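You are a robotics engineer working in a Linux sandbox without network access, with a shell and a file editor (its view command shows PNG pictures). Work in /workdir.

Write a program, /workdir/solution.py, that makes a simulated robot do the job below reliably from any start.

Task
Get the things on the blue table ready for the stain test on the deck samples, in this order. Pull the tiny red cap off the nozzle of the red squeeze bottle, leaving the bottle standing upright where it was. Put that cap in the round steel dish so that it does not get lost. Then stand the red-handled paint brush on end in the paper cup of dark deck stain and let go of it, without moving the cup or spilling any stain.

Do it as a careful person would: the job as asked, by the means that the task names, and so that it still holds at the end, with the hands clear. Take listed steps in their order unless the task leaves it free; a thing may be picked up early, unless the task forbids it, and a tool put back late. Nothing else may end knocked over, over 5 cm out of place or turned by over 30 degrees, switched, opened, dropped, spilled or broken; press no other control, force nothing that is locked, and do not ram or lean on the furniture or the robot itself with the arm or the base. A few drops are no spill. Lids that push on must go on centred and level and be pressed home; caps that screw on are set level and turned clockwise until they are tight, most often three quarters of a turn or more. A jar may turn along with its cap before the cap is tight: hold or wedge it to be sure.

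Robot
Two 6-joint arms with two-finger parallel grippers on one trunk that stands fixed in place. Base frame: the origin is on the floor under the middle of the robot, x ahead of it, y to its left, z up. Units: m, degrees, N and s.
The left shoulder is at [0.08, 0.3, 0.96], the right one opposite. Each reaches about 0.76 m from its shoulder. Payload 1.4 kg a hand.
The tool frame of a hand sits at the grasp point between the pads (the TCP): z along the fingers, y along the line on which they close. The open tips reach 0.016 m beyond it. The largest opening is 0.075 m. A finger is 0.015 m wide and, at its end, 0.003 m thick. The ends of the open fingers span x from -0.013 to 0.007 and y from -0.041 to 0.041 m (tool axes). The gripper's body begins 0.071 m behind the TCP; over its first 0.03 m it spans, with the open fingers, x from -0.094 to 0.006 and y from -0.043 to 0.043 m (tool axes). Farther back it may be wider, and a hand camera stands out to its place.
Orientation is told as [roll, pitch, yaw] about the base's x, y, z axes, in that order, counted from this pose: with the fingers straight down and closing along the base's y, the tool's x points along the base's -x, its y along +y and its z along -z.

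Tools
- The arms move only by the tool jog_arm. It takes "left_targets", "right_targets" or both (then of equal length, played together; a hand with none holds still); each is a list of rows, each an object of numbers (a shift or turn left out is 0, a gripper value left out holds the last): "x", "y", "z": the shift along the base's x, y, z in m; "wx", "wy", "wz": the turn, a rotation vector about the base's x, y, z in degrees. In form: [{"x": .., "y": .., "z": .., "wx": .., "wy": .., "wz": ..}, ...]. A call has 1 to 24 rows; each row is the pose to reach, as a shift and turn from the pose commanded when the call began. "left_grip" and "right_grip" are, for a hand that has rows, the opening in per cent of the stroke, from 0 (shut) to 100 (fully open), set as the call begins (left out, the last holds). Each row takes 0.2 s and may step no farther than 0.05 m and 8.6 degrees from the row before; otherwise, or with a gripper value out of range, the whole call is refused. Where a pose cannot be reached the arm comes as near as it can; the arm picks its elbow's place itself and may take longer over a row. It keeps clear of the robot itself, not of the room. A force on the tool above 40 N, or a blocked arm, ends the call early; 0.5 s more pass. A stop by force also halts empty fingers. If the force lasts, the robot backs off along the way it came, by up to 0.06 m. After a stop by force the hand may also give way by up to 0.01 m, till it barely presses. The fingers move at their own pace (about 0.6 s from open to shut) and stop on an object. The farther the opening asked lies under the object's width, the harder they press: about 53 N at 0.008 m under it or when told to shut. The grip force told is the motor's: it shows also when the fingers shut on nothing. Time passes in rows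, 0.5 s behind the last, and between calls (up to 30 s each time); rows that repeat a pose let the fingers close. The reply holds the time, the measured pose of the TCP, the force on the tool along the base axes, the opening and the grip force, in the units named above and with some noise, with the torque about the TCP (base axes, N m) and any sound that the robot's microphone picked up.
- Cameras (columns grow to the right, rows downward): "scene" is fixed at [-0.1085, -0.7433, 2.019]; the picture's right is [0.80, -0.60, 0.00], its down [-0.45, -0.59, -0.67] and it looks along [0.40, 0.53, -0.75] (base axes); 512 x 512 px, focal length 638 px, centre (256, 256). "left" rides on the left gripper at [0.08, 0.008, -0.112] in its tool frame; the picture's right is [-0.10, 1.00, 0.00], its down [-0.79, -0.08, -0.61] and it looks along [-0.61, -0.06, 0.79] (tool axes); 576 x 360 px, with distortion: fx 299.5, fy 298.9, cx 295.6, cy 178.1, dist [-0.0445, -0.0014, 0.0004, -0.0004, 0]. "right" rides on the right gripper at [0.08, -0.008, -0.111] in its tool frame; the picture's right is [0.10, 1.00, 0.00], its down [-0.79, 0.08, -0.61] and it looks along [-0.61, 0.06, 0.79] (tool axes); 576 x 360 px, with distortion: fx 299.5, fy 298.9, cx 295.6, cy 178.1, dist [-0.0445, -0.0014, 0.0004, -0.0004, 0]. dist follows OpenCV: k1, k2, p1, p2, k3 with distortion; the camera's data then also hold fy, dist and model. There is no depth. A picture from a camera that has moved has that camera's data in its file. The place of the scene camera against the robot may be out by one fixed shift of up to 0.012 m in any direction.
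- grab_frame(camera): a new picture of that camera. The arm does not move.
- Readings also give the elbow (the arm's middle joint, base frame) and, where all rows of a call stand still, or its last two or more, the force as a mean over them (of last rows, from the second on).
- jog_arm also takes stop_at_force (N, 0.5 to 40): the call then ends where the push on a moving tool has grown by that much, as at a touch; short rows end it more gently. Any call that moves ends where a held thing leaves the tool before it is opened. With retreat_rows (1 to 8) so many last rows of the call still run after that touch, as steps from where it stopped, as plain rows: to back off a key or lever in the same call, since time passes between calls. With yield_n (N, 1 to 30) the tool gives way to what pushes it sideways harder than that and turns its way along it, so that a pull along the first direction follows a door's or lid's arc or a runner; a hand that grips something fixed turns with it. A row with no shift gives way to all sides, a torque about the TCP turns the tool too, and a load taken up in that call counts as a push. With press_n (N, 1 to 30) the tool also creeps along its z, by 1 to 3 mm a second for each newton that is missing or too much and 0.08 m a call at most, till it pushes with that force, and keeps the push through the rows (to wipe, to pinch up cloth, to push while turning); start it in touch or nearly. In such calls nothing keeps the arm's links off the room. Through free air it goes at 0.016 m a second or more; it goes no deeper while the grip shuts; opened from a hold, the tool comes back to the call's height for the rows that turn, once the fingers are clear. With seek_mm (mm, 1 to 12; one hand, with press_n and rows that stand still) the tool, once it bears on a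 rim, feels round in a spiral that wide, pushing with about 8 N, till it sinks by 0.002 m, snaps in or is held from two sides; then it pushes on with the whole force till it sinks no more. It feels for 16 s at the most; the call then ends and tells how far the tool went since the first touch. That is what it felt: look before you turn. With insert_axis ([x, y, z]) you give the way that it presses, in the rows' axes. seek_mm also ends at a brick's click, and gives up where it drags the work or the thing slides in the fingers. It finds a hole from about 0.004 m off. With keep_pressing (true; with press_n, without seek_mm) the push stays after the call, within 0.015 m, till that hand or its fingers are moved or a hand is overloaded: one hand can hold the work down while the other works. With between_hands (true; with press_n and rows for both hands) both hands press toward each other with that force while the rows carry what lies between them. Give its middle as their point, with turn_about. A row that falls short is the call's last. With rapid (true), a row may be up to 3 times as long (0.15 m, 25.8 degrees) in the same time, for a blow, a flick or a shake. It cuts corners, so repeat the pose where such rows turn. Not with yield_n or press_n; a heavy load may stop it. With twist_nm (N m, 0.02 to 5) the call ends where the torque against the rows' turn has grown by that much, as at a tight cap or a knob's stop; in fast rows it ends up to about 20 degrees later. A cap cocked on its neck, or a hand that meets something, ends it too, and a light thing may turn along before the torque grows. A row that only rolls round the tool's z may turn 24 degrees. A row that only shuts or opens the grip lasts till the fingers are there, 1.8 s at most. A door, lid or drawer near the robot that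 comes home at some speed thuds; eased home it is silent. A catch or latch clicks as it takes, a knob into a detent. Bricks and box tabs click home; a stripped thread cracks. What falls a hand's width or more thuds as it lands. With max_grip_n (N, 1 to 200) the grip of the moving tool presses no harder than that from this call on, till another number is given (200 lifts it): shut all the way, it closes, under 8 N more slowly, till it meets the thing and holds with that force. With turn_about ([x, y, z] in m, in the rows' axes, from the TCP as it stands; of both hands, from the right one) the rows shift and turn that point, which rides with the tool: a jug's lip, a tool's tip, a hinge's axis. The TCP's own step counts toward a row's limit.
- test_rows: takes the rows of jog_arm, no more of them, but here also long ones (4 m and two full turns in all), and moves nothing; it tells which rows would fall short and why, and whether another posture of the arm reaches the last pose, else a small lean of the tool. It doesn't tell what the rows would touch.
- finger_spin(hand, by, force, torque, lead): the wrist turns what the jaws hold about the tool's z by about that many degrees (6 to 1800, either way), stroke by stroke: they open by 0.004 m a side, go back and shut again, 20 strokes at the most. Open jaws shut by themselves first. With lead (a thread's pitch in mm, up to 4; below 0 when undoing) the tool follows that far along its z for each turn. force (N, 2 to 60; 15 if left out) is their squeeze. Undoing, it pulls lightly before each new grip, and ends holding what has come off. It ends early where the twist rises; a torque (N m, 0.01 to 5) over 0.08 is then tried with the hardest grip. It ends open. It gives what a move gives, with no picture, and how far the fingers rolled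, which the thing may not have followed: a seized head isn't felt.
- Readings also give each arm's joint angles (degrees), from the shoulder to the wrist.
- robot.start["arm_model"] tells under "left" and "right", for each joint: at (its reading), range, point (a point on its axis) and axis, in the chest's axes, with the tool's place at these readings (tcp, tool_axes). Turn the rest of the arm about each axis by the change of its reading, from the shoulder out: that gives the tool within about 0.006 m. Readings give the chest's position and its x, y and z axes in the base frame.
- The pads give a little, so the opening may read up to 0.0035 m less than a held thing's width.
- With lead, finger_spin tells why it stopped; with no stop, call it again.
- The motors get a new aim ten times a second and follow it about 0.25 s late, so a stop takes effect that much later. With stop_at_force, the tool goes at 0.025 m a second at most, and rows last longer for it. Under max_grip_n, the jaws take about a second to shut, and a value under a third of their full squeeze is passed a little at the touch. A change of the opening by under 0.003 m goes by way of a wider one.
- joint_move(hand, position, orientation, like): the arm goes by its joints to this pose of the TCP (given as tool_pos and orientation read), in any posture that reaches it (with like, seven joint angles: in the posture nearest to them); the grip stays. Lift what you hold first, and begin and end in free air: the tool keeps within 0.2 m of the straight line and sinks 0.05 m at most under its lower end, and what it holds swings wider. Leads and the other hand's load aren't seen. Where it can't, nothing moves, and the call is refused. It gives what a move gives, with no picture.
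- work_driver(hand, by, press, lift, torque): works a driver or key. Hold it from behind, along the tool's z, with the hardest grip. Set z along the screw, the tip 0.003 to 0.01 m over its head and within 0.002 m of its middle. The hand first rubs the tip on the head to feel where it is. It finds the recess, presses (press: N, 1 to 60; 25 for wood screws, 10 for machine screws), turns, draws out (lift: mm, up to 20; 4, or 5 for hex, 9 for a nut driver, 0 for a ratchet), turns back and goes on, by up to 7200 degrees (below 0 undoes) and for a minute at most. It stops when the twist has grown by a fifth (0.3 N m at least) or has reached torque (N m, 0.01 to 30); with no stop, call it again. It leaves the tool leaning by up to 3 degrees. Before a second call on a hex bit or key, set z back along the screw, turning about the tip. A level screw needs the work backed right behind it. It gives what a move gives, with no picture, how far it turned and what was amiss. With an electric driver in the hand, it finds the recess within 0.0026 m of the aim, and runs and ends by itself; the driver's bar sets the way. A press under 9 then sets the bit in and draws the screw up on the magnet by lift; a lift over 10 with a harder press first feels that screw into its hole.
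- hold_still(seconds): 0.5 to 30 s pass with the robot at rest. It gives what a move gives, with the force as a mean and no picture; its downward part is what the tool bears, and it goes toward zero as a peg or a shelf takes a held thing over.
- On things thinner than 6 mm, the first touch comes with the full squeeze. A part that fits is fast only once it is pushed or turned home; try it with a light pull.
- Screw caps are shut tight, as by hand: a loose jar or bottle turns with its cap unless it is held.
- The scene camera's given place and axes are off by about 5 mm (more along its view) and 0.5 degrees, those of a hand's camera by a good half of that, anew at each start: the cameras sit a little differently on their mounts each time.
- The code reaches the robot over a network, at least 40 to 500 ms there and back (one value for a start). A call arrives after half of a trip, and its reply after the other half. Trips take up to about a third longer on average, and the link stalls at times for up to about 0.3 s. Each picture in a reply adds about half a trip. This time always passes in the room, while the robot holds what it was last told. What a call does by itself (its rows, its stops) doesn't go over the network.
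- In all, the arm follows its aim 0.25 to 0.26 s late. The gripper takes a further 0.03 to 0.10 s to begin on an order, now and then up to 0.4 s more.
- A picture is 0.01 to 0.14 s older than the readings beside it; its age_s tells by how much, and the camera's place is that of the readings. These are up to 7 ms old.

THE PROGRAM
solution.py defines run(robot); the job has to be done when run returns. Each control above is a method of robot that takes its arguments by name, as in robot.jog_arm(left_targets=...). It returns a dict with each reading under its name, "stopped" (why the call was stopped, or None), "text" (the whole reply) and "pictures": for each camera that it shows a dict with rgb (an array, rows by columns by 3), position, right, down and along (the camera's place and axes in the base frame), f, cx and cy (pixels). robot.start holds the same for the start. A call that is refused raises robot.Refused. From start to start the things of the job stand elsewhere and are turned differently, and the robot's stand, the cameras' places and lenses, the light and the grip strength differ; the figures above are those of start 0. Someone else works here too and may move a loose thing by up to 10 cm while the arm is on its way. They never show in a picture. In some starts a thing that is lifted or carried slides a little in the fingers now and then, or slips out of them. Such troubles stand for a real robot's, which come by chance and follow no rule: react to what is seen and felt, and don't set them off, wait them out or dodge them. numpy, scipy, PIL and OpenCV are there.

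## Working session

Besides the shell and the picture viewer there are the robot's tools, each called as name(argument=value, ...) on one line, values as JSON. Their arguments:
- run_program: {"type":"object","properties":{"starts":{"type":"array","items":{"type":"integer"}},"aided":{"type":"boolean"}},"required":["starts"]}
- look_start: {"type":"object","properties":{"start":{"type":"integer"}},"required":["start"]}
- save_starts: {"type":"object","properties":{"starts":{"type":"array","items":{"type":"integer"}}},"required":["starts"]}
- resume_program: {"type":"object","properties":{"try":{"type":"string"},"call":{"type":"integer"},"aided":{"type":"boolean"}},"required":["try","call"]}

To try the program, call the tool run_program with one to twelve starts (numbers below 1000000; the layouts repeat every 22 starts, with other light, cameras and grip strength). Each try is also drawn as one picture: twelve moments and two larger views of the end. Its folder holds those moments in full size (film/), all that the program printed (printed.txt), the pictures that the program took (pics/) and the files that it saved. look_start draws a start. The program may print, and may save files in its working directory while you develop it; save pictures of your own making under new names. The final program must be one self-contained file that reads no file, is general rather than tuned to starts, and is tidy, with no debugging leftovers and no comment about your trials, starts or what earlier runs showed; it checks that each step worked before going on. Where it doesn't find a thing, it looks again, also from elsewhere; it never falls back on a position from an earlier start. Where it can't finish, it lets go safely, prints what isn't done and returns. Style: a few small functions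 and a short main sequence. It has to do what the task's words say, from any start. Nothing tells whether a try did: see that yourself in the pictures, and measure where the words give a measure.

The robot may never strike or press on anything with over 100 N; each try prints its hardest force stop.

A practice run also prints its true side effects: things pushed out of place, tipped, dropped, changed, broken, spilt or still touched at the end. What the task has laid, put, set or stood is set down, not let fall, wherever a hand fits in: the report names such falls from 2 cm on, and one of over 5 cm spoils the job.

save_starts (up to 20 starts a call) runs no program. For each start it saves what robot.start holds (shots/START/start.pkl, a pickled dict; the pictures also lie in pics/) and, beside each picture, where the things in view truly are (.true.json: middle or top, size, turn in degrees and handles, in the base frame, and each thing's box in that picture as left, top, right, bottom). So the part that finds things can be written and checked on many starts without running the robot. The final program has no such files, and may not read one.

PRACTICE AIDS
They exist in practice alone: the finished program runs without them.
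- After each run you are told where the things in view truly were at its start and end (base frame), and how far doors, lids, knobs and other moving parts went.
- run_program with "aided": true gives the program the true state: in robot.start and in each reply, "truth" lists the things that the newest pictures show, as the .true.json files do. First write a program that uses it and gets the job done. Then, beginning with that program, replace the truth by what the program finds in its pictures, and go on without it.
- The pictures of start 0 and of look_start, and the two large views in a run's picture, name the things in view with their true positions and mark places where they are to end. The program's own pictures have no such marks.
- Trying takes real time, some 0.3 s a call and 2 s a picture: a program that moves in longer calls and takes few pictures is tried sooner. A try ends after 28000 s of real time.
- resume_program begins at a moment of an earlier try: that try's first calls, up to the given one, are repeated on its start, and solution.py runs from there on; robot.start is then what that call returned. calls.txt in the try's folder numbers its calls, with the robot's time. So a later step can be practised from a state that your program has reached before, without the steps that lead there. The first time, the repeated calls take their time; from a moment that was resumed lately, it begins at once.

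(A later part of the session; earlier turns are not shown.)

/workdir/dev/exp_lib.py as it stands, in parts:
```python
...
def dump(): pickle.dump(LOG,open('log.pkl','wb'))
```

run_program(starts=[1], aided=true)

```text
start 1: the program ran to its end; ended at 35 s after 32 calls; force stops 0; side effects: ketchup/cap is still touched; picture: runs/007_start1/film.png
truly, at the start (base frame, m): red squeeze bottle middle [0.579, 0.17, 1.006], turned -95.0 degrees; nozzle cap middle [0.579, 0.17, 1.119], turned -95.0 degrees; steel parts dish middle [0.37, 0.238, 0.921], turned -93.0 degrees; paint brush middle [0.447, 0.004, 0.908], turned -38.0 degrees; cup of deck stain middle [0.518, -0.217, 0.956], turned -170.0 degrees
truly, at the end (base frame, m): red squeeze bottle middle [0.579, 0.169, 1.006], turned -95.0 degrees; nozzle cap middle [0.582, 0.167, 1.147], turned -93.0 degrees; steel parts dish middle [0.37, 0.238, 0.921], turned -93.0 degrees; paint brush middle [0.447, 0.004, 0.908], turned -38.0 degrees; spray paint can middle [0.808, 0.162, 0.991], turned -165.0 degrees; cordless drill middle [0.926, 0.212, 1.044], turned -78.0 degrees; cup of deck stain middle [0.518, -0.217, 0.956], turned -170.0 degrees; plastic deck sample middle [0.877, -0.112, 0.988], turned -89.0 degrees
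truly, parts that move: drill direction switch slides from 0 (shut) to 6 (open) mm: 0 at the start, 0 to 0 on the way, 0 at the end; drill chuck turns from 0 (shut) to 360 (open) degrees: 0 at the start, 0 to 0 on the way, 0 at the end; drill clutch ring turns from 0 (shut) to 330 (open) degrees: 210 at the start, 210 to 210 on the way, 210 at the end
up t=2.9 l at [0.4291 0.298  1.259 ] err [ 0.6 -2.  -4.2] rot [-0.2  1.  -0.3] F [-1.2  2.1 -3.8] w 0.075 gf 0.0   
pre t=4.8 l at [0.4653 0.2016 1.1427] err [2.7 2.4 3.7] rot [-0.2 -0.4  0.2] F [4.5 0.2 2.7] w 0.075 gf 0.1   
near t=6.4 l at [0.4593 0.1989 1.0438] err [-3.3 -0.3  4.8] rot [-0.3 -0.8 -0. ] F [0.7 1.  4.8] w 0.075 gf 0.1   
near t=8.1 l at [0.4988 0.1887 1.0563] err [-2.6 -0.7 -2.7] rot [-0.   0.1  0.1] F [-3.7  1.4  0.1] w 0.075 gf 0.0   
near t=9.8 l at [0.5299 0.1826 1.0772] err [-0.6  0.5 -1.8] rot [0.  0.2 0.2] F [-6.5  0.5 -1.7] w 0.075 gf 0.1   
near t=11.4 l at [0.5501 0.177  1.1034] err [ 0.2 -0.3  0.4] rot [-0.   0.1  0.2] F [-5.7  0.4 -2.3] w 0.075 gf 0.0   
 t=13.9 l at [0.5504 0.1769 1.1031] err [ 0.3 -0.1 -0.3] rot [ 0.1  0.1 -0. ] F [-1.7 -0.4  0.2] w 0.0263 gf 0.0   
in t=15.5 l at [0.5864 0.168  1.1021] err [-0.4 -0.1 -0.9] rot [ 0.1  0.1 -0.2] F [-6.5  1.8 -1.1] w 0.0263 gf 0.1   
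in t=17.0 l at [0.5875 0.1684 1.1029] err [ 0.7  0.3 -0.1] rot [ 0.1 -0.   0.1] F [-2.1  1.4  1.2] w 0.0263 gf 0.1   
 t=21.0 l at [0.5883 0.1699 1.1049] err [0.8 1.5 2. ] rot [-0.1 -0.2  0.4] F [-2.7  1.4  1.3] w 0.0074 gf 41.5   
pull t=23.3 l at [0.5888 0.1702 1.1052] err [ 0.5  0.3 -7.7] rot [ 0.2  0.7 -0.1] F [-4.4  1.2 -1.8] w 0.0074 gf 40.8   
[('red squeeze bottle', [0.579, 0.168, 1.007]), ('nozzle cap', [0.579, 0.167, 1.119]), ('red can cap', [0.808, 0.162, 1.082])]
pull t=26.0 l at [0.5891 0.1698 1.1057] err [ 0.3 -0.4 -7.5] rot [ 0.3  1.1 -0.1] F [-1.7  0.  -2.4] w 0.0074 gf 41.2   
[('red squeeze bottle', [0.579, 0.169, 1.007]), ('nozzle cap', [0.58, 0.167, 1.119]), ('red can cap', [0.808, 0.162, 1.082])]
pull t=28.7 l at [0.5891 0.1693 1.1062] err [ 0.  -0.5 -7.5] rot [0.3 1.2 0.1] F [-0.9 -0.1 -4.3] w 0.0074 gf 41.2   
[('red squeeze bottle', [0.579, 0.168, 1.007]), ('nozzle cap', [0.58, 0.167, 1.119]), ('red can cap', [0.808, 0.162, 1.082])]
pull t=31.4 l at [0.5912 0.1691 1.1227] err [ 2.1 -0.2  8.5] rot [-0.4 -1.5 -0.1] F [ 1.2  0.  -2.8] w 0.0074 gf 40.5   pop
[('red squeeze bottle', [0.579, 0.169, 1.006]), ('nozzle cap', [0.582, 0.167, 1.137]), ('red can cap', [0.808, 0.162, 1.082])]
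pull t=34.1 l at [0.5918 0.1697 1.133 ] err [0.6 0.6 2.3] rot [-0.1 -0.6 -0. ] F [-0.3  0.6 -2.5] w 0.0074 gf 41.7   
[('red squeeze bottle', [0.579, 0.169, 1.006]), ('nozzle cap', [0.582, 0.167, 1.147])]
```

```bash
cd /workdir; python3 -c "
import cv2,numpy as np,glob
f=sorted(glob.glob('runs/007_start1/pics/*left.png'))[1:]
print(len(f))
ims=[cv2.imread(x) for x in f]
a=np.hstack([im[0:360,100:500] for im in ims[:4]])
b=np.hstack([cv2.resize(ims[k][40:220,200:400],None,fx=2,fy=2,interpolation=cv2.INTER_CUBIC) for k in (5,6,9,11)])
cv2.imwrite('dev/s.jpg',np.vstack([a,b]))
"
```

```text
12
```

View /workdir/dev/s.jpg

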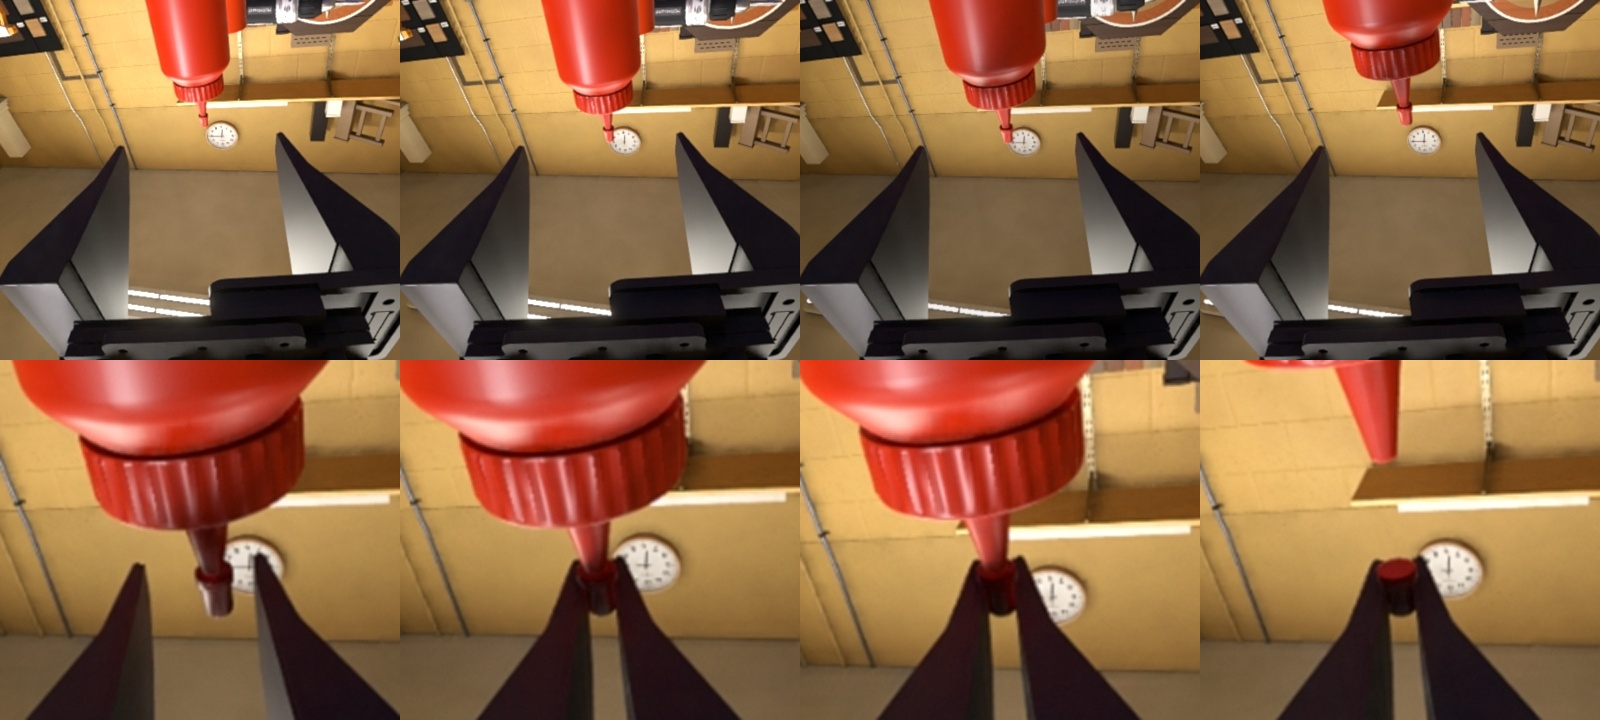

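```bash
cd /workdir; mkdir -p src; cat > src/a_geom.py <<'E'
"""Uncap the squeeze bottle, put the cap in the dish, stand the brush in the cup of stain.

The arms' readings are off by several degrees, so every grasp and every placement is steered by
fitting the outlines of the known things to the camera pictures. Poses are 4x4 matrices.
"""
import itertools

import cv2
import numpy as np
from scipy.ndimage import map_coordinates
from scipy.optimize import least_squares

TABLE = 0.9
X, Y, Z = np.eye(3)
DEG = np.pi / 180


class Trouble(Exception):
    """A step cannot be finished."""


# ---------------------------------------------------------------- geometry

def turn(vector):
    return cv2.Rodrigues(np.asarray(vector, float))[0]


def turn_vector(R):
    return cv2.Rodrigues(np.ascontiguousarray(R))[0].ravel()


def pose(p=(0, 0, 0), R=np.eye(3)):
    T = np.eye(4)
    T[:3, :3], T[:3, 3] = R, p
    return T


def apply(T, points):
    return np.asarray(points) @ T[:3, :3].T + T[:3, 3]


def nudge(T, shift=(0, 0, 0), rotation=(0, 0, 0), about=None):
    """T turned about a point (its own origin by default) and shifted, both in base axes."""
    about = T[:3, 3] if about is None else about
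    R = turn(rotation)
    return pose(about + R @ (T[:3, 3] - about) + shift, R @ T[:3, :3])


def unit(v):
    return v / np.maximum(np.linalg.norm(v, axis=-1, keepdims=True), 1e-9)


def heading(v):
    return np.arctan2(v[1], v[0])


def aim(yaw, pitch):
    """Tool axes with the fingers raised from straight down by pitch, toward the heading yaw."""
    return turn(yaw * Z) @ turn(-pitch * Y) @ np.diag([-1.0, 1, -1])


E
cat > src/b_shapes.py <<'E'
# ---------------------------------------------------------------- the things

class Shape:
    """A stack of rings along z. Each row: z, half width (y), half thickness (x) in mm, colour."""

    def __init__(self, rows, squareness=2.0, seam=None):
        rings, self.colours = [np.array(rows[0][:3], float)], []
        for low, high in zip(rows, rows[1:]):
            steps = int((high[0] - low[0]) / 8) + 1
            rings += list(np.linspace(low[:3], high[:3], steps + 1)[1:])
            self.colours += [low[3]] * steps
        z, width, thickness = np.array(rings).T[..., None] / 1000
        angle = np.arange(40) * np.pi / 20
        c, s = (np.sign(v) * np.abs(v) ** (2 / squareness) for v in (np.cos(angle), np.sin(angle)))
        self.rings = np.stack([thickness * c, width * s, z + 0 * c], -1)
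        self.seam = None if seam is None else int(np.abs(z - seam / 1000).argmin())


def round_shape(profile, colour):
    return Shape([(z, r, r, colour) for z, r in profile])


BOTTLE_PROFILE = [(0, 25), (4, 28.3), (160, 28.3), (166, 26.5), (172, 20), (173, 21), (187, 21), (188, 20),
                  (188.1, 7), (213, 3)]
CAP_PROFILE = [(0, 4.5), (2, 4.5), (2.1, 4), (12, 3.5)]
BOTTLE_HEIGHT = 0.213
BOTTLE = round_shape(BOTTLE_PROFILE, "red")
CAPPED_BOTTLE = round_shape(BOTTLE_PROFILE + [(213.1 + z, r) for z, r in CAP_PROFILE], "red")
CAP = round_shape(CAP_PROFILE, "red")
DISH = round_shape([(40, 74), (42, 74)], "warm")
CUP = round_shape([(0, 29), (108, 42.5), (109, 44.5), (112, 44.5)], "pale")
BRUSH_ROWS = [(0, 25, 6, "warm"), (60, 24, 7, "warm"), (61, 25, 8, "warm"), (97, 25, 8, "red"),
              (105, 23, 7.5, "red"), (115, 16, 7, "red"), (125, 11, 7, "red"), (135, 10, 7, "red"),
              (150, 11.5, 7, "red"), (170, 14.5, 8, "red"), (190, 15, 8, "red"), (205, 12, 7, "red"),
              (215, 8, 5, "red"), (220, 2, 2, "red")]
BRUSH = Shape(BRUSH_ROWS, 3, seam=97)


def standing(xy):
    return pose([xy[0], xy[1], TABLE])


def lying(xy, yaw):
    """Pose of the brush flat on the table, its middle at xy and its bristles toward yaw."""
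    R = turn(yaw * Z) @ turn(-90 * DEG * Y)
    return pose(np.array([xy[0], xy[1], TABLE + 0.008]) - 0.11 * R[:, 2], R)


E
cat > src/c_vision.py <<'E'
# ---------------------------------------------------------------- seeing

def ramp(values, low, high):
    return np.clip((values - low) / (high - low), 0, 1)


class View:
    """An undistorted picture, its colour maps and the camera's pose as the robot reports it."""

    def __init__(self, picture):
        self.T = pose(picture["position"], np.array([picture[k] for k in ("right", "down", "along")]).T)
        self.f = np.array([picture["f"], picture.get("fy", picture["f"])])
        self.centre = np.array([picture["cx"], picture["cy"]])
        self.rgb = np.asarray(picture["rgb"], np.float32)
        if "dist" in picture:
            K = np.array([[self.f[0], 0, self.centre[0]], [0, self.f[1], self.centre[1]], [0, 0, 1]])
            self.rgb = cv2.undistort(self.rgb, K, np.array(picture["dist"], float))
        self.size = np.array(self.rgb.shape[1::-1])
        r, g, b = cv2.GaussianBlur(self.rgb, (0, 0), 0.6).transpose(2, 0, 1)
        red = ramp((r - g - np.abs(g - b)) / (r + 20), 0.1, 0.4)
        warm = ramp((r - b) / (r + b + 20), -0.3, -0.02) * (1 - red)
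        self.maps = {"red": red, "warm": warm, "pale": warm * ramp(r, 50, 130)}

    def project(self, points):
        """Pixels of points given in the camera's frame."""
        return points[..., :2] / np.maximum(points[..., 2:], 0.01) * self.f + self.centre

    def ray(self, pixel):
        return np.append((pixel - self.centre) / self.f, 1)

    def shows(self, pixels, border=3):
        return ((pixels > border) & (pixels < self.size - 1 - border)).all(-1)

    def sample(self, colours, pixels):
        """For each row of pixels, how much they look like that row's colour."""
        values = np.zeros(pixels.shape[:-1])
        for colour in set(colours):
            rows = colours == colour
            values[rows] = lookup(self.maps[colour], pixels[rows])
        return values


def lookup(image, pixels):
    return map_coordinates(image, [pixels[..., 1], pixels[..., 0]], order=1, mode="nearest")


def outline(view, shape, T):
    """Edge points (own frame), their outward normals, lengths and colours for a shape at T (camera frame)."""
    seen = apply(T, shape.rings)
    pixels = np.clip(view.project(seen), -3000, 3000).astype(np.float32)
    covered = np.zeros((1024, 1024), np.uint8)
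    origin = np.maximum(pixels.min((0, 1)), -100) - 4
    zoom = 1000 / max((np.minimum(pixels.max((0, 1)), view.size + 100) - origin).max() + 4, 100)
    starts, ends, colours = [], [], []
    for i, colour in enumerate(shape.colours):
        if seen[i:i + 2, :, 2].min() > 0.03:
            flat = pixels[i:i + 2].reshape(-1, 2)
            hull = cv2.convexHull(flat, returnPoints=False).ravel()
            cv2.fillConvexPoly(covered, np.rint((flat[hull] - origin) * zoom).astype(np.int32), 1)
            corners = shape.rings[i:i + 2].reshape(-1, 3)[hull]
            starts += list(corners)
            ends += list(np.roll(corners, -1, 0))
            colours += [colour] * len(hull)
    count = len(starts)
    if shape.seam is not None:
        ring = seen[shape.seam]
        facing = (unit(ring - ring.mean(0)) * unit(ring)).sum(1) < -0.1
        corners = shape.rings[shape.seam]
        starts += list(np.roll(corners, -1, 0)[facing])
        ends += list(corners[facing])
        colours += [shape.colours[shape.seam]] * facing.sum()
    starts, ends = np.reshape(starts, (-1, 3)), np.reshape(ends, (-1, 3))
    points = (starts + ends) / 2
    along = view.project(apply(T, ends)) - view.project(apply(T, starts))
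    normals = unit(along[:, ::-1] * [1, -1])
    at = np.clip(np.rint((view.project(apply(T, points)) - origin) * zoom + 2 * normals), 0, 1023).astype(int)
    keep = (covered[at[:, 1], at[:, 0]] == 0) | (np.arange(len(points)) >= count)
    return points[keep], normals[keep], np.linalg.norm(along, axis=1)[keep], np.array(colours)[keep]


def match_edges(view, shape, T, reach):
    """Where the picture has the shape's edges: points, normals, found pixels, weights, share found."""
    points, normals, lengths, colours = outline(view, shape, T)
    pixels = view.project(apply(T, points))
    keep = view.shows(pixels + 4 * normals) & view.shows(pixels - 4 * normals)
    points, normals, lengths, colours, pixels = (a[keep] for a in (points, normals, lengths, colours, pixels))
    steps = np.arange(-reach - 2, reach + 2.1, 0.5)
    lines = pixels[:, None] + steps[:, None] * normals[:, None]
    inside = view.sample(colours, lines)
    drop = inside[:, :-8] - inside[:, 8:]
    best = (drop * (1 - 0.4 * (steps[4:-4] / reach) ** 2)).argmax(1)
    rows = np.arange(len(points))
    window = best[:, None] + np.arange(9)
    rgb = np.stack([lookup(view.rgb[..., c], lines[rows[:, None], window]) for c in range(3)], -1)
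    slope = np.maximum((np.diff(rgb, axis=1) * (rgb[:, -1:] - rgb[:, :1])).sum(-1), 0) ** 2 + 1e-6
    offset = (slope * (steps[window[:, 1:]] - 0.25)).sum(1) / slope.sum(1)
    strength = ramp(drop[rows, best], 0.15, 0.5)
    share = (strength * lengths * (np.abs(offset) < 1.6)).sum() / max(lengths.sum(), 1)
    return points, normals, pixels + offset[:, None] * normals, np.sqrt(strength * np.minimum(lengths, 12) / 4), share


def fit(sightings, spread, reaches=(10, 6, 4, 3, 2)):
    """Fit outlines to pictures. sightings(x) lists (view, shape, pose in the camera's frame); x has the
    given spread about zero. Returns x and the share of each outline that the pictures bear out."""
    spread = np.asarray(spread, float)
    x = np.zeros(len(spread))

    def misfit(x, matches, scale):
        parts = [x]
        for (view, _, T), (points, normals, found, weights, _) in zip(sightings(x * spread), matches):
            error = ((view.project(apply(T, points)) - found) * normals).sum(1)
            parts.append(weights * np.sign(error) * scale * np.sqrt(np.log1p((error / scale) ** 2)))
        return np.concatenate(parts)

    for reach in reaches:
        matches = [match_edges(*sighting, reach) for sighting in sightings(x * spread)]
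        x = least_squares(misfit, x, args=(matches, reach / 3), max_nfev=8).x
    return x * spread, [match_edges(*sighting, 2)[4] for sighting in sightings(x * spread)]


def scan(view, camera, shape, T, shifts):
    """How well the shape's outline fits the picture at T moved by each of the shifts (base frame)."""
    to_camera = np.linalg.inv(camera)
    T = to_camera @ T
    points, normals, lengths, colours = outline(view, shape, T)
    if lengths.sum() < 20:
        return np.zeros(len(shifts))
    picks = np.searchsorted(np.cumsum(lengths), (np.arange(70) + 0.5) / 70 * lengths.sum())
    seen = apply(T, points[picks])[:, None] + shifts @ to_camera[:3, :3].T
    pixels = view.project(seen)
    margin = normals[picks, None] * np.clip(0.005 * view.f[0] / np.maximum(seen[..., 2:], 0.01), 2, 8)
    visible = view.shows(pixels)
    contrast = view.sample(colours[picks], pixels - margin) - view.sample(colours[picks], pixels + margin)
    return (contrast * visible).sum(0) / np.maximum(visible.sum(0), 40)


def grid(*spans):
    """All combinations of the values from -half to half in the given steps, one (half, step) an axis."""
    axes = [np.arange(-round(half / step), round(half / step) + 1) * step for half, step in spans]
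    return np.array(list(itertools.product(*axes)))


E
cat > dev/load.py <<'E'
import pickle,json,glob,sys,os,time
for _f in sorted(glob.glob('/workdir/src/*.py')): exec(compile(open(_f).read(),_f,'exec'))
np.set_printoptions(precision=4,suppress=True,linewidth=170)
inv=np.linalg.inv
def start(s): return pickle.load(open(f'/workdir/shots/{s}/start.pkl','rb'))
def truth_of(t):
    o={}
    for x in t:
        n=x['name']; c=x.get('centre',x.get('top'))
        if n.startswith('red sq'): o['bottle']=standing(c)
        if n.startswith('steel'): o['dish']=standing(c)
        if n.startswith('paint b'): o['brush']=lying(c,x['yaw']*DEG)
        if n.startswith('cup') or n.startswith('stain cup'): o['cup']=standing(c)
    return o
def truth(s):
    o={}
    for k in (s%22+22,s%22):
        for f in glob.glob(f'/workdir/shots/{k}/pics/*.true.json'): o.update(truth_of(json.load(open(f))['things']))
    return o
def pic(f):
    d=json.load(open(f[:-4]+'.json')); d['rgb']=cv2.imread(f)[:,:,::-1]; return d
def draw(view,items,z=1,crop=None):
    im=cv2.resize(view.rgb[:,:,::-1].clip(0,255).astype(np.uint8),None,fx=z,fy=z,interpolation=cv2.INTER_CUBIC); allp=[]
    for sh,T in items:
        p,n,l,c=outline(view,sh,T); uv=view.project(apply(T,p)); allp+=list(uv)
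        for q in uv: cv2.circle(im,tuple(np.rint((q+.5)*z-.5).astype(int).tolist()),1 if z>1 else 0,(0,255,0),-1)
    if crop:
        c=(np.clip(np.min(allp,0),0,view.size)+np.clip(np.max(allp,0),0,view.size))/2*z
        im=cv2.getRectSubPix(im,crop,tuple(np.rint(c).tolist()))
    return im
def tile(ims,cols,out='/workdir/dev/s.jpg'):
    H=max(i.shape[0] for i in ims);W=max(i.shape[1] for i in ims); n=-(-len(ims)//cols)
    S=np.zeros((H*n,W*cols,3),np.uint8)
    for k,i in enumerate(ims): S[k//cols*H:k//cols*H+i.shape[0],k%cols*W:k%cols*W+i.shape[1]]=i
    cv2.imwrite(out,S)
E
cat > dev/t4.py <<'E'
exec(open('/workdir/dev/load.py').read())
SH=dict(bottle=CAPPED_BOTTLE,dish=DISH,cup=CUP,brush=BRUSH)
ims=[]
for s in (25,5,21):
    v=View(start(s)['pictures']['scene']); tr=truth(s)
    t=time.time()
    sg=lambda x:[(v,SH[k],inv(nudge(v.T,x[:3],x[3:]))@tr[k]) for k in SH]
    x,sh=fit(sg,[.01]*3+[.01]*3); print(s,x,np.round(sh,2),time.time()-t)
    for _,shp,T in sg(x): ims.append(draw(v,[(shp,T)],3,(400,420)))
tile(ims,4)
E
python3 dev/t4.py
```

```text
25 [ 0.0032  0.0105 -0.015   0.0037  0.002   0.0016] [1.   1.   0.95 0.73] 0.16517138481140137
5 [ 0.0066  0.0073 -0.009  -0.0035  0.0003  0.0023] [0.99 1.   0.8  0.89] 0.1214897632598877
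21 [ 0.0047  0.0101 -0.0184 -0.0093  0.0006 -0.0049] [0.99 0.99 0.83 0.98] 0.12031698226928711
```

View /workdir/dev/s.jpg

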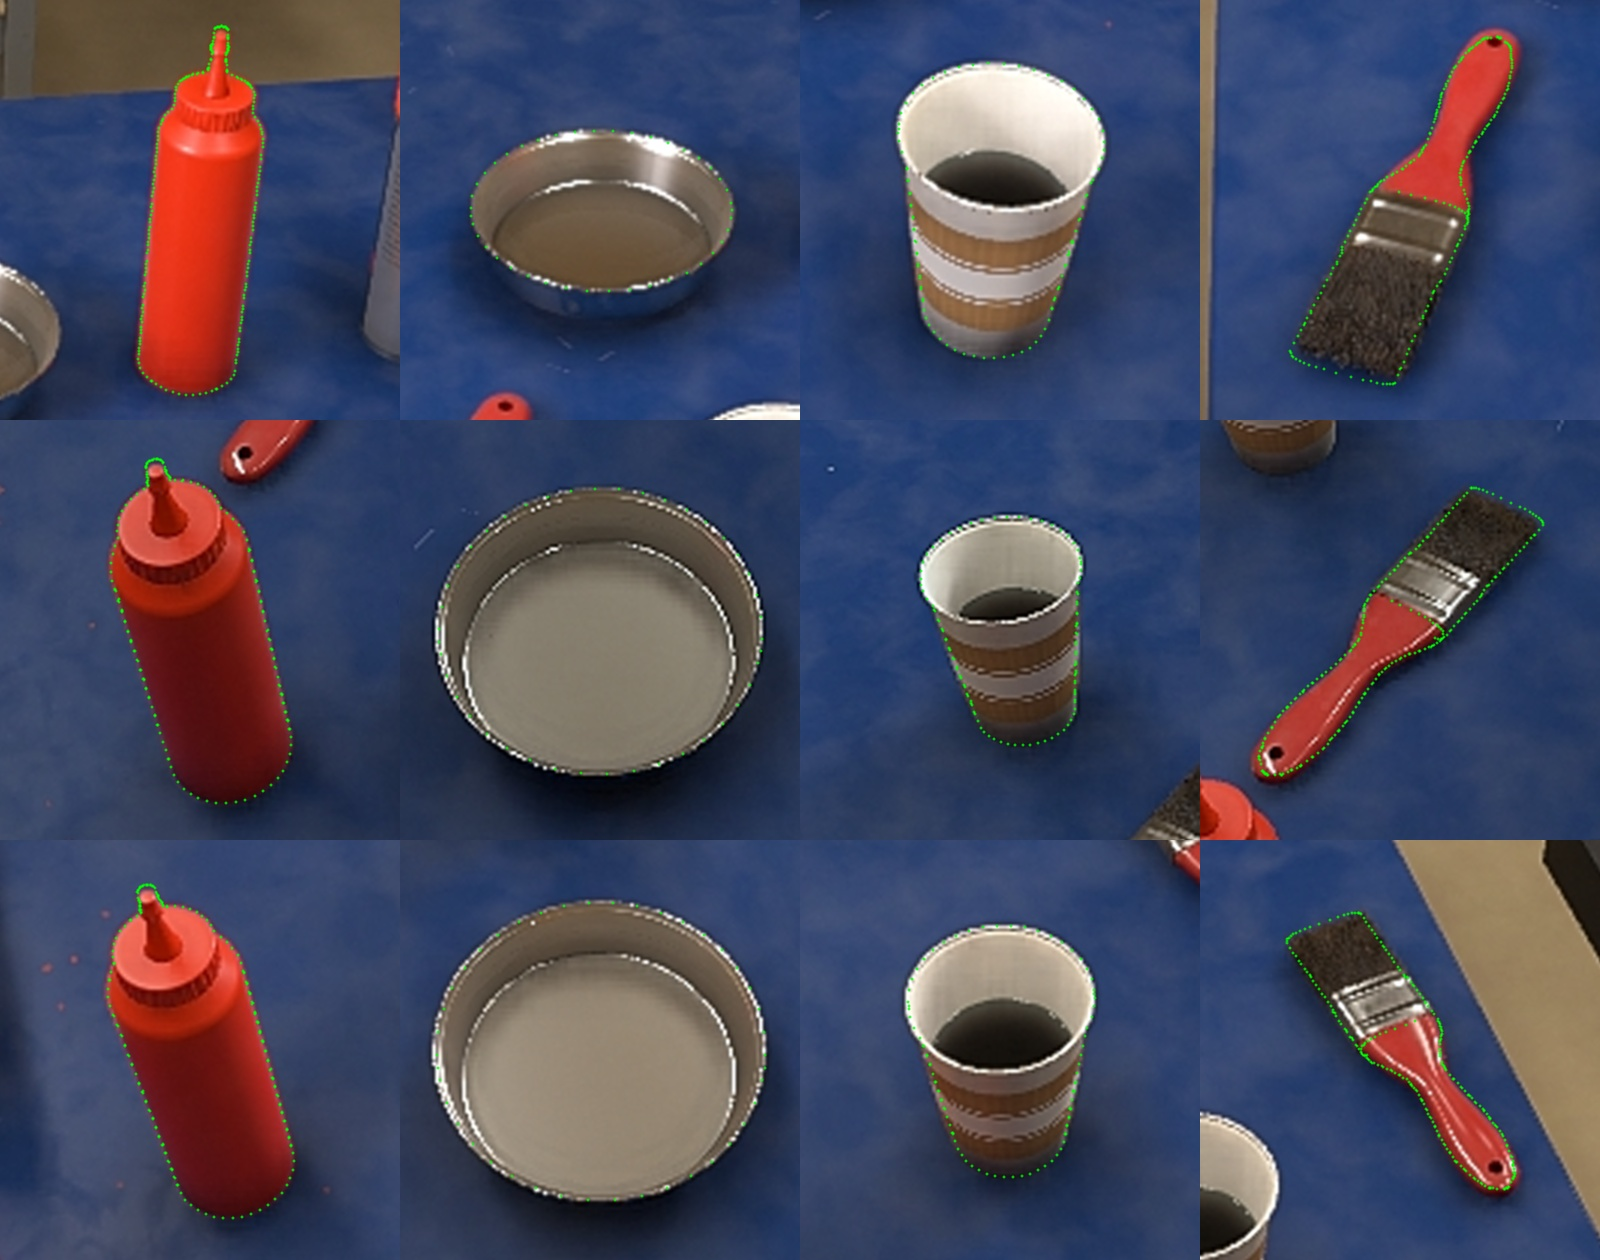

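```bash
cd /workdir; cat > dev/t5.py <<'E'
exec(open('/workdir/dev/load.py').read())
SH=dict(bottle=CAPPED_BOTTLE,dish=DISH,cup=CUP,brush=BRUSH)
out=[]
def solve(v,tr):
    best=[]
    for a in grid((10,2.5),(7.5,2.5),(5,5)):
        cam=nudge(v.T,rotation=v.T[:3,:3]@(a*DEG))
        sc=sum(scan(v,cam,SH[k],tr[k],grid((.012,.012),(.012,.012),(.012,.012))) for k in SH)
        best.append((sc.max(),nudge(cam,-grid((.012,.012),(.012,.012),(.012,.012))[sc.argmax()])))
    cam=max(best,key=lambda b:b[0])[1]
    sg=lambda x:[(v,SH[k],inv(nudge(cam,x[:3],x[3:]))@tr[k]) for k in SH]
    x,sh=fit(sg,[.02]*3+[.05]*3,(12,8,6,4,3,2,2))
    return nudge(cam,x[:3],x[3:]),sh
for s in (0,7,8):
    tr=truth(s); L=pickle.load(open(f'runs/006_start{s}/log.pkl','rb'))
    for tag,r in L:
        if tag!='v': continue
        side=list(r['pictures'])[0]; q=np.array(r['arm'][side+'_joint angles'])[[0,1,3,4,5,6]]
        if q[0]<-30: continue
        v=View(r['pictures'][side]); cam,sh=solve(v,tr)
        out.append(dict(s=s,side=side,q=q,pic=r['pictures'][side],cam=cam,sh=sh,arm=r['arm']))
pickle.dump(out,open('dev/hand.pkl','wb'))
E
time python3 dev/t5.py; cat > dev/t6.py <<'E'
exec(open('/workdir/dev/load.py').read())
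for o in pickle.load(open('dev/hand.pkl','rb')):
    v=View(o['pic']); E=o['cam']@inv(v.T); p=np.array(o['arm'][o['side']+'_tool_pos'])
    yaw=o['q'][0]*DEG*(-1 if o['side']=='left' else 1); Rz=turn(-yaw*Z)
    print(o['s'],o['side'][0],o['q'].round().astype(int),np.round(o['sh'],1),'rot',(Rz@turn_vector(E[:3,:3])/DEG).round(1),'tcp',(Rz@(apply(E,p)-p)*1000).round().astype(int))
E
python3 dev/t6.py
```

```text
0 l [ 28 -30  90  81  88  -1] [1.  1.  0.3 0.9] rot [ 1.4 -2.2 -1.4] tcp [ 0 -3  1]
0 l [ 30 -10  76  84  90   0] [0.9 1.  0.4 0.9] rot [ 1.1 -2.  -1.9] tcp [ 1 -3  0]
0 l [45  5 59 85 90  0] [0.9 0.  0.4 0.8] rot [ 1.3 -0.7 -1.8] tcp [ 7 -2  6]
0 l [30 -9 89 82 90  0] [0.5 0.9 0.4 0.6] rot [ 0.8 -2.  -1.9] tcp [ 3 -2 -1]
0 l [ 10 -10  80  80 104   0] [0.3 1.  0.  0.4] rot [ 0.4 -1.8 -1.9] tcp [ 0 -2 -1]
0 l [ 50 -11  80  80  76   0] [0.  0.  0.2 1. ] rot [ 2.9 -2.6 -1.5] tcp [ 17  -5 -14]
0 l [ 31 -10  76  81  90  35] [1.  1.  0.4 0.9] rot [ 1.3 -1.6 -1.9] tcp [-1 -4  1]
0 l [ 30 -10  75  82  90 -35] [1.  1.  0.5 0.8] rot [ 1.2 -2.4 -1.8] tcp [ 2 -4 -1]
0 l [ 30 -30 114  46  90   0] [0.9 1.  0.3 0.7] rot [ 2.  -1.9 -1.5] tcp [ 0 -2  3]
0 l [30 19 51 84 91  0] [0.5 1.  0.1 0.7] rot [ 0.8 -2.1 -2. ] tcp [-1 -1  0]
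0 l [35 20 73 46 90  1] [0.6 0.  0.2 0.5] rot [ 2.5 -2.4 -0.4] tcp [ 0 -6 -3]
0 l [ 30 -31  92  80  89  -1] [0.8 1.  0.3 0.9] rot [ 1.5 -2.2 -1.4] tcp [ 1 -3  1]
0 r [ 29 -30  90  81  89  -1] [0.9 0.9 0.5 0.8] rot [-2.1  0.3  1.3] tcp [ 7 -9  2]
0 r [ 30 -10  76  84  90   0] [1.  0.8 0.6 0.8] rot [-2.1  0.5  1.7] tcp [ 7 -7  3]
0 r [45  4 60 84 90  0] [0.7 1.  0.  0. ] rot [-3.   0.4  0.1] tcp [ 9  5 -2]
0 r [30 -9 89 82 90  0] [0.4 0.1 0.4 0.8] rot [-2.   0.4  2.2] tcp [ 9 -8  0]
0 r [ 10 -10  81  80 105   0] [0.2 0.  0.6 0.7] rot [-1.8  0.4  1.8] tcp [ 9 -3 -1]
0 r [ 50 -11  80  80  76   0] [1.  0.8 0.  0.6] rot [-2.9  0.1  0.4] tcp [ 8 -1 -3]
0 r [ 31 -10  75  82  90  35] [1.  1.  0.3 0.7] rot [-2.5  0.8  1.2] tcp [ 5 -5  1]
0 r [ 29 -10  75  82  90 -35] [0.8 0.7 0.4 0.7] rot [-2.1  0.2  1.3] tcp [5 0 2]
0 r [ 30 -30 115  45  90   0] [0.9 0.8 0.3 0.5] rot [-2.6  0.6  0.4] tcp [ 5 -3  3]
0 r [30 19 51 83 90  0] [0.9 1.  0.5 0.4] rot [-2.4  0.7  1.3] tcp [ 7 -2  2]
0 r [34 20 74 46 90  0] [0.3 1.  0.  0. ] rot [-2.8  0.4  0.1] tcp [ 3  1 -1]
0 r [ 32 -31  92  81  90   1] [0.9 0.9 0.5 0.8] rot [-2.1  0.4  1.4] tcp [  7 -10   3]
7 l [ 30 -30  90  82  90   0] [1.  1.  0.3 0.9] rot [-1.6  2.3  0.2] tcp [  1   7 -14]
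7 l [ 30 -10  75  84  90   0] [1.  1.  0.2 0.8] rot [-1.6  2.4  0.4] tcp [ -1   8 -13]
7 l [45  5 59 84 90  0] [0.9 0.  0.9 0.8] rot [-1.9  3.7  0.3] tcp [ 1 14 -6]
7 l [31 -9 90 82 90  0] [0.5 0.9 0.  0.2] rot [-1.5  2.4  0.7] tcp [ -1   7 -10]
7 l [ 10 -10  82  80 105   0] [0.2 0.9 0.  0. ] rot [-1.6  2.   0.3] tcp [  1   2 -13]
7 l [ 50 -10  80  80  76   1] [1.  0.  0.5 0.7] rot [-1.6  3.8  0.5] tcp [-1 13 -5]
7 l [ 30 -11  75  82  89  34] [0.9 1.  0.8 0.8] rot [-1.6  2.6  0. ] tcp [ -2   8 -12]
7 l [ 30 -10  75  82  90 -35] [0.9 0.9 0.9 0.8] rot [-1.6  2.2  0.1] tcp [  0   5 -16]
7 l [ 30 -30 115  45  91   0] [1.  1.  0.6 0.6] rot [-1.4  2.6 -0.3] tcp [  2   8 -15]
7 l [30 20 50 83 89  0] [0.6 0.  0.4 0.7] rot [-1.6  4.5  0.2] tcp [ 8 12 -3]
7 l [35 20 74 46 90  0] [0.5 0.  0.3 0.7] rot [-2.1  4.6 -0.4] tcp [ 4 16 -9]
7 l [ 31 -30  91  81  91   0] [1.  1.  0.2 0.9] rot [-1.4  2.3  0.1] tcp [  0   6 -14]
7 r [ 29 -30  89  82  89  -1] [1.  0.9 0.7 0.8] rot [-0.9 -0.6  0.1] tcp [ 1 -6  3]
7 r [ 30 -10  76  84  90   0] [1.  1.  0.6 0.7] rot [-1.1 -0.5  0.3] tcp [ 1 -3  3]
7 r [45  6 59 85 90  0] [0.7 1.  0.  0. ] rot [-1.8 -0.5 -0.8] tcp [2 6 1]
7 r [ 31 -10  90  82  90   0] [0.4 0.4 0.6 0.7] rot [-1.1 -0.7  0.8] tcp [ 2 -5  2]
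7 r [ 10 -10  80  80 105   0] [0.4 0.  0.8 0.8] rot [-0.4 -0.5  0.7] tcp [ 4 -4  1]
7 r [ 49 -11  80  80  75   0] [1.  1.  0.  0.9] rot [-1.3  0.2  0.5] tcp [ 0 -9  7]
7 r [ 30 -11  75  82  90  35] [1.  1.  0.7 0.9] rot [-1.2 -0.3  0.3] tcp [-1 -2  4]
7 r [ 30 -10  75  82  90 -34] [0.6 0.5 0.  0.8] rot [-0.6 -0.3 -0.2] tcp [ 1 -1  1]
7 r [ 30 -29 114  46  90  -1] [0.9 0.5 0.3 0.6] rot [-1.1 -0.3 -0.5] tcp [-5 -1  4]
7 r [30 19 52 83 90  0] [1.  1.  0.6 0.6] rot [-1.4  0.  -0.1] tcp [-2  3  5]
7 r [35 20 74 46 90  0] [0.6 1.  0.  0. ] rot [-1.1  0.1  0.3] tcp [-2 -3  3]
7 r [ 30 -30  91  80  89  -1] [1.  0.9 0.6 0.8] rot [-0.9 -0.7  0.4] tcp [ 0 -5  3]
8 l [ 29 -30  90  80  89  -1] [0.8 1.  0.5 0.8] rot [ 0.3 -0.7  1.1] tcp [ 4  1 -3]
8 l [ 30 -10  76  84  90   0] [0.7 0.9 0.3 0.8] rot [ 0.5 -0.8  1. ] tcp [ 5  1 -5]
8 l [45  5 59 85 90  0] [0.8 0.  0.8 0.8] rot [ 0.9 -0.6  1.1] tcp [ 4  1 -6]
8 l [31 -9 89 83 90  0] [0.3 0.9 0.  0.6] rot [ 0.8 -0.7  0.8] tcp [ 7  1 -6]
8 l [ 10 -10  81  80 105   0] [0.3 0.8 0.  0.9] rot [-0.5 -0.9  0.8] tcp [ 6  1 -5]
8 l [ 49 -11  80  80  75   0] [0.  0.9 0.7 0.8] rot [ 1.6 -0.6  0.9] tcp [  5   1 -10]
8 l [ 31 -10  76  81  90  35] [0.9 1.  0.7 0.9] rot [ 0.5 -0.7  0.3] tcp [ 3  4 -6]
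8 l [ 30 -10  75  82  90 -34] [0.8 0.7 0.8 0.8] rot [ 0.4 -1.1  0.8] tcp [ 3 -4 -5]
8 l [ 30 -30 114  46  90   0] [0.7 1.  0.6 0.8] rot [ 0.6 -0.6  0.9] tcp [ 3  0 -1]
8 l [30 19 53 82 90  0] [0.6 1.  0.5 0.7] rot [ 0.7 -1.   0.7] tcp [ 3  0 -5]
8 l [35 20 74 45 90  0] [0.5 0.  0.3 0.7] rot [ 2.1 -1.9  2.8] tcp [ -2 -11  -6]
8 l [ 31 -30  90  81  90   0] [0.7 0.9 0.4 0.8] rot [ 0.4 -0.7  1. ] tcp [ 5  0 -2]
8 r [ 28 -31  90  81  88  -2] [1.  0.9 0.6 0.9] rot [0.7 0.7 1.2] tcp [-7 -1 -2]
8 r [ 30 -10  75  84  90   0] [1.  0.9 0.5 0.9] rot [1.1 1.  1. ] tcp [-6 -2  0]
8 r [45  5 60 84 90  0] [0.5 1.  0.  0.8] rot [0.7 1.3 0.8] tcp [-5  0 -1]
8 r [31 -9 90 82 90  0] [0.4 0.3 0.5 0.9] rot [0.9 0.6 0.8] tcp [-7  1 -1]
8 r [ 10 -10  81  80 104   0] [0.5 0.  0.8 0.8] rot [ 1.1 -0.   1. ] tcp [-7  4 -7]
8 r [ 49 -11  80  80  76   0] [1.  0.8 0.  0.8] rot [0.5 1.3 0.8] tcp [-6 -3  1]
8 r [ 30 -11  76  82  90  35] [0.7 1.  0.7 0.9] rot [1.  1.1 1.5] tcp [-9  3 -1]
8 r [ 30 -10  74  82  90 -35] [0.5 0.7 0.  0.8] rot [ 1.3 -0.1  1.2] tcp [-8 -2 -6]
8 r [ 30 -29 114  46  90  -1] [1.  0.5 0.3 0.8] rot [0.5 0.9 1.6] tcp [-10  -2  -3]
8 r [30 18 53 82 90  0] [0.9 1.  0.  0.8] rot [1.1 1.1 0.9] tcp [-4 -2 -2]
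8 r [35 20 74 46 90  0] [0.9 0.8 0.  0.7] rot [0.6 1.3 1. ] tcp [-7 -4 -3]
8 r [ 30 -30  92  80  90   0] [1.  0.9 0.6 0.9] rot [0.7 0.6 1.4] tcp [-7  0 -3]
real	2m24.207s
user	2m24.198s
sys	0m0.328s
```

```bash
cd /workdir; cat > dev/t7.py <<'E'
exec(open('/workdir/dev/load.py').read())
from scipy.spatial import cKDTree
import scipy.sparse as sp
bz=[0,5,30,60,61,96,102,108,114,120,127,135,145,157,170,183,195,205,212,217,220]
bw=np.interp(bz,[r[0] for r in BRUSH_ROWS],[r[1] for r in BRUSH_ROWS]); bt=np.interp(bz,[r[0] for r in BRUSH_ROWS],[r[2] for r in BRUSH_ROWS])
ROWS=dict(bottle=[[z,r,r,'red'] for z,r in [(0,25),(4,28.3),(158,28.3),(164,27),(169,23),(172,20),(172.1,21),(186,21),(187,20),(187.1,7),(211,3),(211.1,4.5),(213,4.5),(213.1,4),(223,3.5)]],
 dish=[[40,74,74,'warm'],[42,74,74,'warm']], cup=[[z,r,r,'pale'] for z,r in[(0,29),(108,42.5),(109,44.5),(112,44.5)]],
 brush=[[z,w,t,'warm' if z<96 else 'red'] for z,w,t in zip(bz,bw,bt)])
# params: (shape, rows, cols, sigma)
P=[]
for g in ([0],[1,2],[3],[4],[6],[7],[8],[9],[10],[11,12],[13],[14]): P.append(('bottle',g,[1,2],1.5))
for g in ([2],[3],[4,5,6],[7,8,9],[10,11,12,13],[14]): P.append(('bottle',g,[0],2))
P+=[('dish',[0,1],[1,2],1),('dish',[0,1],[0],1)]
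P+=[('cup',[0],[1,2],2),('cup',[1],[1,2],2),('cup',[2,3],[1,2],2),('cup',[1,2,3],[0],2)]
for i in range(len(bz)): P+=[('brush',[i],[1],1.5),('brush',[i],[2],.7)]
P+=[('brush',[0,1],[0],3),('brush',[5],[0],3),('brush',[17,18,19,20],[0],3)]
STEPS={k:[int((b[0]-a[0])/8)+1 for a,b in zip(r,r[1:])] for k,r in ROWS.items()}
def build(k,y):
    rows=[list(r) for r in ROWS[k]]
    for (n,g,cols,s),v in zip(P,y):
        if n==k:
            for i in g:
                for c in cols: rows[i][c]+=v
    fine=[rows[0]]
    for a,b,n in zip(rows,rows[1:],STEPS[k]):
        for t in np.arange(1,n+1)/n: fine.append([a[j]+(b[j]-a[j])*t for j in range(3)]+[b[3] if t==1 else a[3]])
    sh=Shape([[i*1.,r[1],r[2],r[3]] for i,r in enumerate(fine)],3 if k=='brush' else 2)
    sh.rings[...,2]=np.array([r[0] for r in fine])[:,None]/1000
    if k=='brush': sh.seam=sh.colours.index('red')
    return sh,rows
V=[]
for s in range(40):
    if s==9: continue
    v=View(start(s)['pictures']['scene']); V.append([v,v.T,truth(s),[.012]*3+[.01]*3,v.T])
for o in pickle.load(open('dev/hand.pkl','rb')):
    if sum(np.array(o['sh'])>.6)>=2:
        v=View(o['pic']); V.append([v,o['cam'],{k:T for (k,T),sh in zip([(k,truth(o['s'])[k]) for k in('bottle','dish','cup','brush')],o['sh']) if sh>.45},[.02]*3+[.05]*3,o['cam']])
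for f in sorted(glob.glob('runs/007_start1/pics/*left.png'))[1:6]+sorted(glob.glob('runs/005_start1/pics/*left.png'))[4:]:
    v=View(pic(f)); T=truth(1)['bottle']; cam=nudge(v.T,rotation=v.T[:3,0]*-7*DEG)
    G=grid((.03,.003),(.03,.003),(.03,.003)); sc=scan(v,cam,CAPPED_BOTTLE,T,G); cam=nudge(cam,-G[sc.argmax()])
    x,sh=fit(lambda x:[(v,CAPPED_BOTTLE,inv(nudge(cam,x[:3],x[3:]))@T)],[.02]*3+[.05]*3); cam=nudge(cam,x[:3],x[3:]); print(f,sc.max().round(2),sh)
    V.append([v,cam,{'bottle':T},[.02]*3+[.05]*3,cam])
y=np.zeros(len(P)); sig=np.array([p[3] for p in P]); N=len(P)
for it,reach in enumerate((8,5,4,3,2,2,2,2)):
    SH={k:build(k,y)[0] for k in ROWS}
    D={j:build(P[j][0],y+np.eye(N)[j])[0].rings.reshape(-1,3)-SH[P[j][0]].rings.reshape(-1,3) for j in range(N)}
    KD={k:cKDTree(SH[k].rings.reshape(-1,3)) for k in SH}
    H=np.diag(1/sig**2); g=y/sig**2; back=[]; tot=0;cnt=0
    for e in V:
        v,cam,tr,spread,cam0=e; J=[];r=[]
        for k,T in tr.items():
            Tc=inv(cam)@T; p,n,f,w,_=match_edges(v,SH[k],Tc,reach)
            if len(p)<5: continue
            res=lambda p,T:((v.project(apply(T,p))-f)*n).sum(1)
            r0=res(p,Tc); w=w/np.sqrt(1+(r0/(reach/3))**2); j=np.zeros((len(p),N+6)); nn=KD[k].query(p,2)[1]
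            for a in range(N):
                if P[a][0]==k: j[:,a]=(res(p+D[a][nn].mean(1)*.1,Tc)-r0)/.1
            for a in range(6):
                d=np.eye(6)[a]*1e-5; j[:,N+a]=(res(p,inv(nudge(cam,d[:3],d[3:]))@T)-r0)/1e-5
            J.append(j*w[:,None]); r.append(r0*w); tot+=(r0**2*w**2).sum(); cnt+=(w**2).sum()
        J=np.vstack(J);r=np.concatenate(r); A=J.T@J; b=J.T@r
        x0=np.r_[cam[:3,3]-cam0[:3,3],turn_vector(cam[:3,:3]@cam0[:3,:3].T)]
        Cc=inv(A[N:,N:]+np.diag(1/np.array(spread)**2)); bc=b[N:]+x0/np.array(spread)**2
        H+=A[:N,:N]-A[:N,N:]@Cc@A[N:,:N]; g=g+b[:N]-A[:N,N:]@Cc@bc; back.append((Cc,bc,A[N:,:N]))
    dy=-np.linalg.solve(H,g) if it>1 else np.zeros(N); y+=dy
    for e,(Cc,bc,B) in zip(V,back):
        d=-Cc@(bc+B@dy); e[1]=nudge(e[1],d[:3],d[3:])
    print(it,np.sqrt(tot/cnt).round(3),np.abs(dy).max().round(2))
for k in ROWS: print(k,[(round(float(r[0]),1),round(float(r[1]),1))+((round(float(r[2]),1),) if k=='brush' else ()) for r in build(k,y)[1]])
sh=np.array([e[1][:3,3]-e[4][:3,3] for e in V[:39]]); print('scene shift',sh.mean(0),sh.std(0))
for e in V[-8:]: print((e[0].T[:3,:3].T@turn_vector(e[1][:3,:3]@e[0].T[:3,:3].T)/DEG).round(1), (e[1]-e[0].T)[:3,3])
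tile([draw(e[0],[(SH['bottle'],inv(e[1])@e[2]['bottle'])],3,(500,620)) for e in (V[-8],V[-5],V[-4])],3)
E
time python3 dev/t7.py
```

```text
runs/007_start1/pics/005_left.png 0.56 [np.float64(0.8456616471323207)]
runs/007_start1/pics/007_left.png 0.35 [np.float64(0.904139496135367)]
runs/007_start1/pics/009_left.png 0.15 [np.float64(0.9545358470125721)]
runs/007_start1/pics/012_left.png 0.22 [np.float64(0.9942472331424703)]
runs/007_start1/pics/015_left.png 0.54 [np.float64(0.8988549505964288)]
runs/005_start1/pics/010_left.png 0.19 [np.float64(1.0)]
runs/005_start1/pics/013_left.png 0.17 [np.float64(1.0)]
runs/005_start1/pics/015_left.png 0.19 [np.float64(1.0)]
0 1.711 0.0
1 0.841 0.0
2 0.66 3.58
3 0.388 0.98
4 0.293 0.38
5 0.284 0.22
6 0.28 0.15
7 0.278 0.16
bottle [(0.0, 24.5), (4.0, 28.5), (161.8, 28.5), (165.6, 28.1), (171.0, 23.8), (174.0, 20.0), (174.1, 21.5), (188.5, 21.3), (189.5, 20.7), (189.6, 7.2), (213.1, 2.4), (213.2, 4.3), (215.1, 4.3), (215.2, 4.0), (224.6, 3.2)]
dish [(39.6, 75.0), (41.6, 75.0)]
cup [(0.0, 30.5), (107.5, 43.3), (108.5, 45.2), (111.5, 45.2)]
brush [(1.8, 25.1, 4.8), (6.8, 27.1, 7.7), (30.0, 26.4, 10.4), (60.0, 26.1, 11.2), (61.0, 26.0, 9.8), (95.1, 25.9, 7.5), (102.0, 21.8, 6.6), (108.0, 21.3, 5.8), (114.0, 19.2, 6.0), (120.0, 16.8, 5.6), (127.0, 13.4, 5.9), (135.0, 10.6, 5.3), (145.0, 9.5, 5.3), (157.0, 10.7, 5.4), (170.0, 12.8, 5.9), (183.0, 14.6, 6.2), (195.0, 15.0, 6.0), (209.5, 13.5, 5.8), (216.5, 11.6, 5.4), (221.5, 7.2, 4.1), (224.5, 1.4, 1.7)]
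scene shift [-0.      0.0003 -0.0054] [0.0051 0.0067 0.0054]
[-4.3 -1.5  2.7] [-0.0085  0.0067  0.007 ]
[-3.7 -0.8  3.5] [-0.0103 -0.0008  0.0099]
[-4.  -2.3  2.2] [-0.0089  0.0039  0.0101]
[-4.  -2.3  2.1] [-0.0086  0.0025  0.0101]
[-4.  -1.9  2.5] [-0.0096 -0.0011  0.0104]
[-3.5 -2.3  2.1] [-0.0091  0.0032  0.0116]
[-3.4 -2.2  2.1] [-0.0092  0.0029  0.0117]
[-3.4 -2.2  2. ] [-0.009   0.0032  0.0118]
real	0m16.598s
user	0m28.323s
sys	0m1.258s
```

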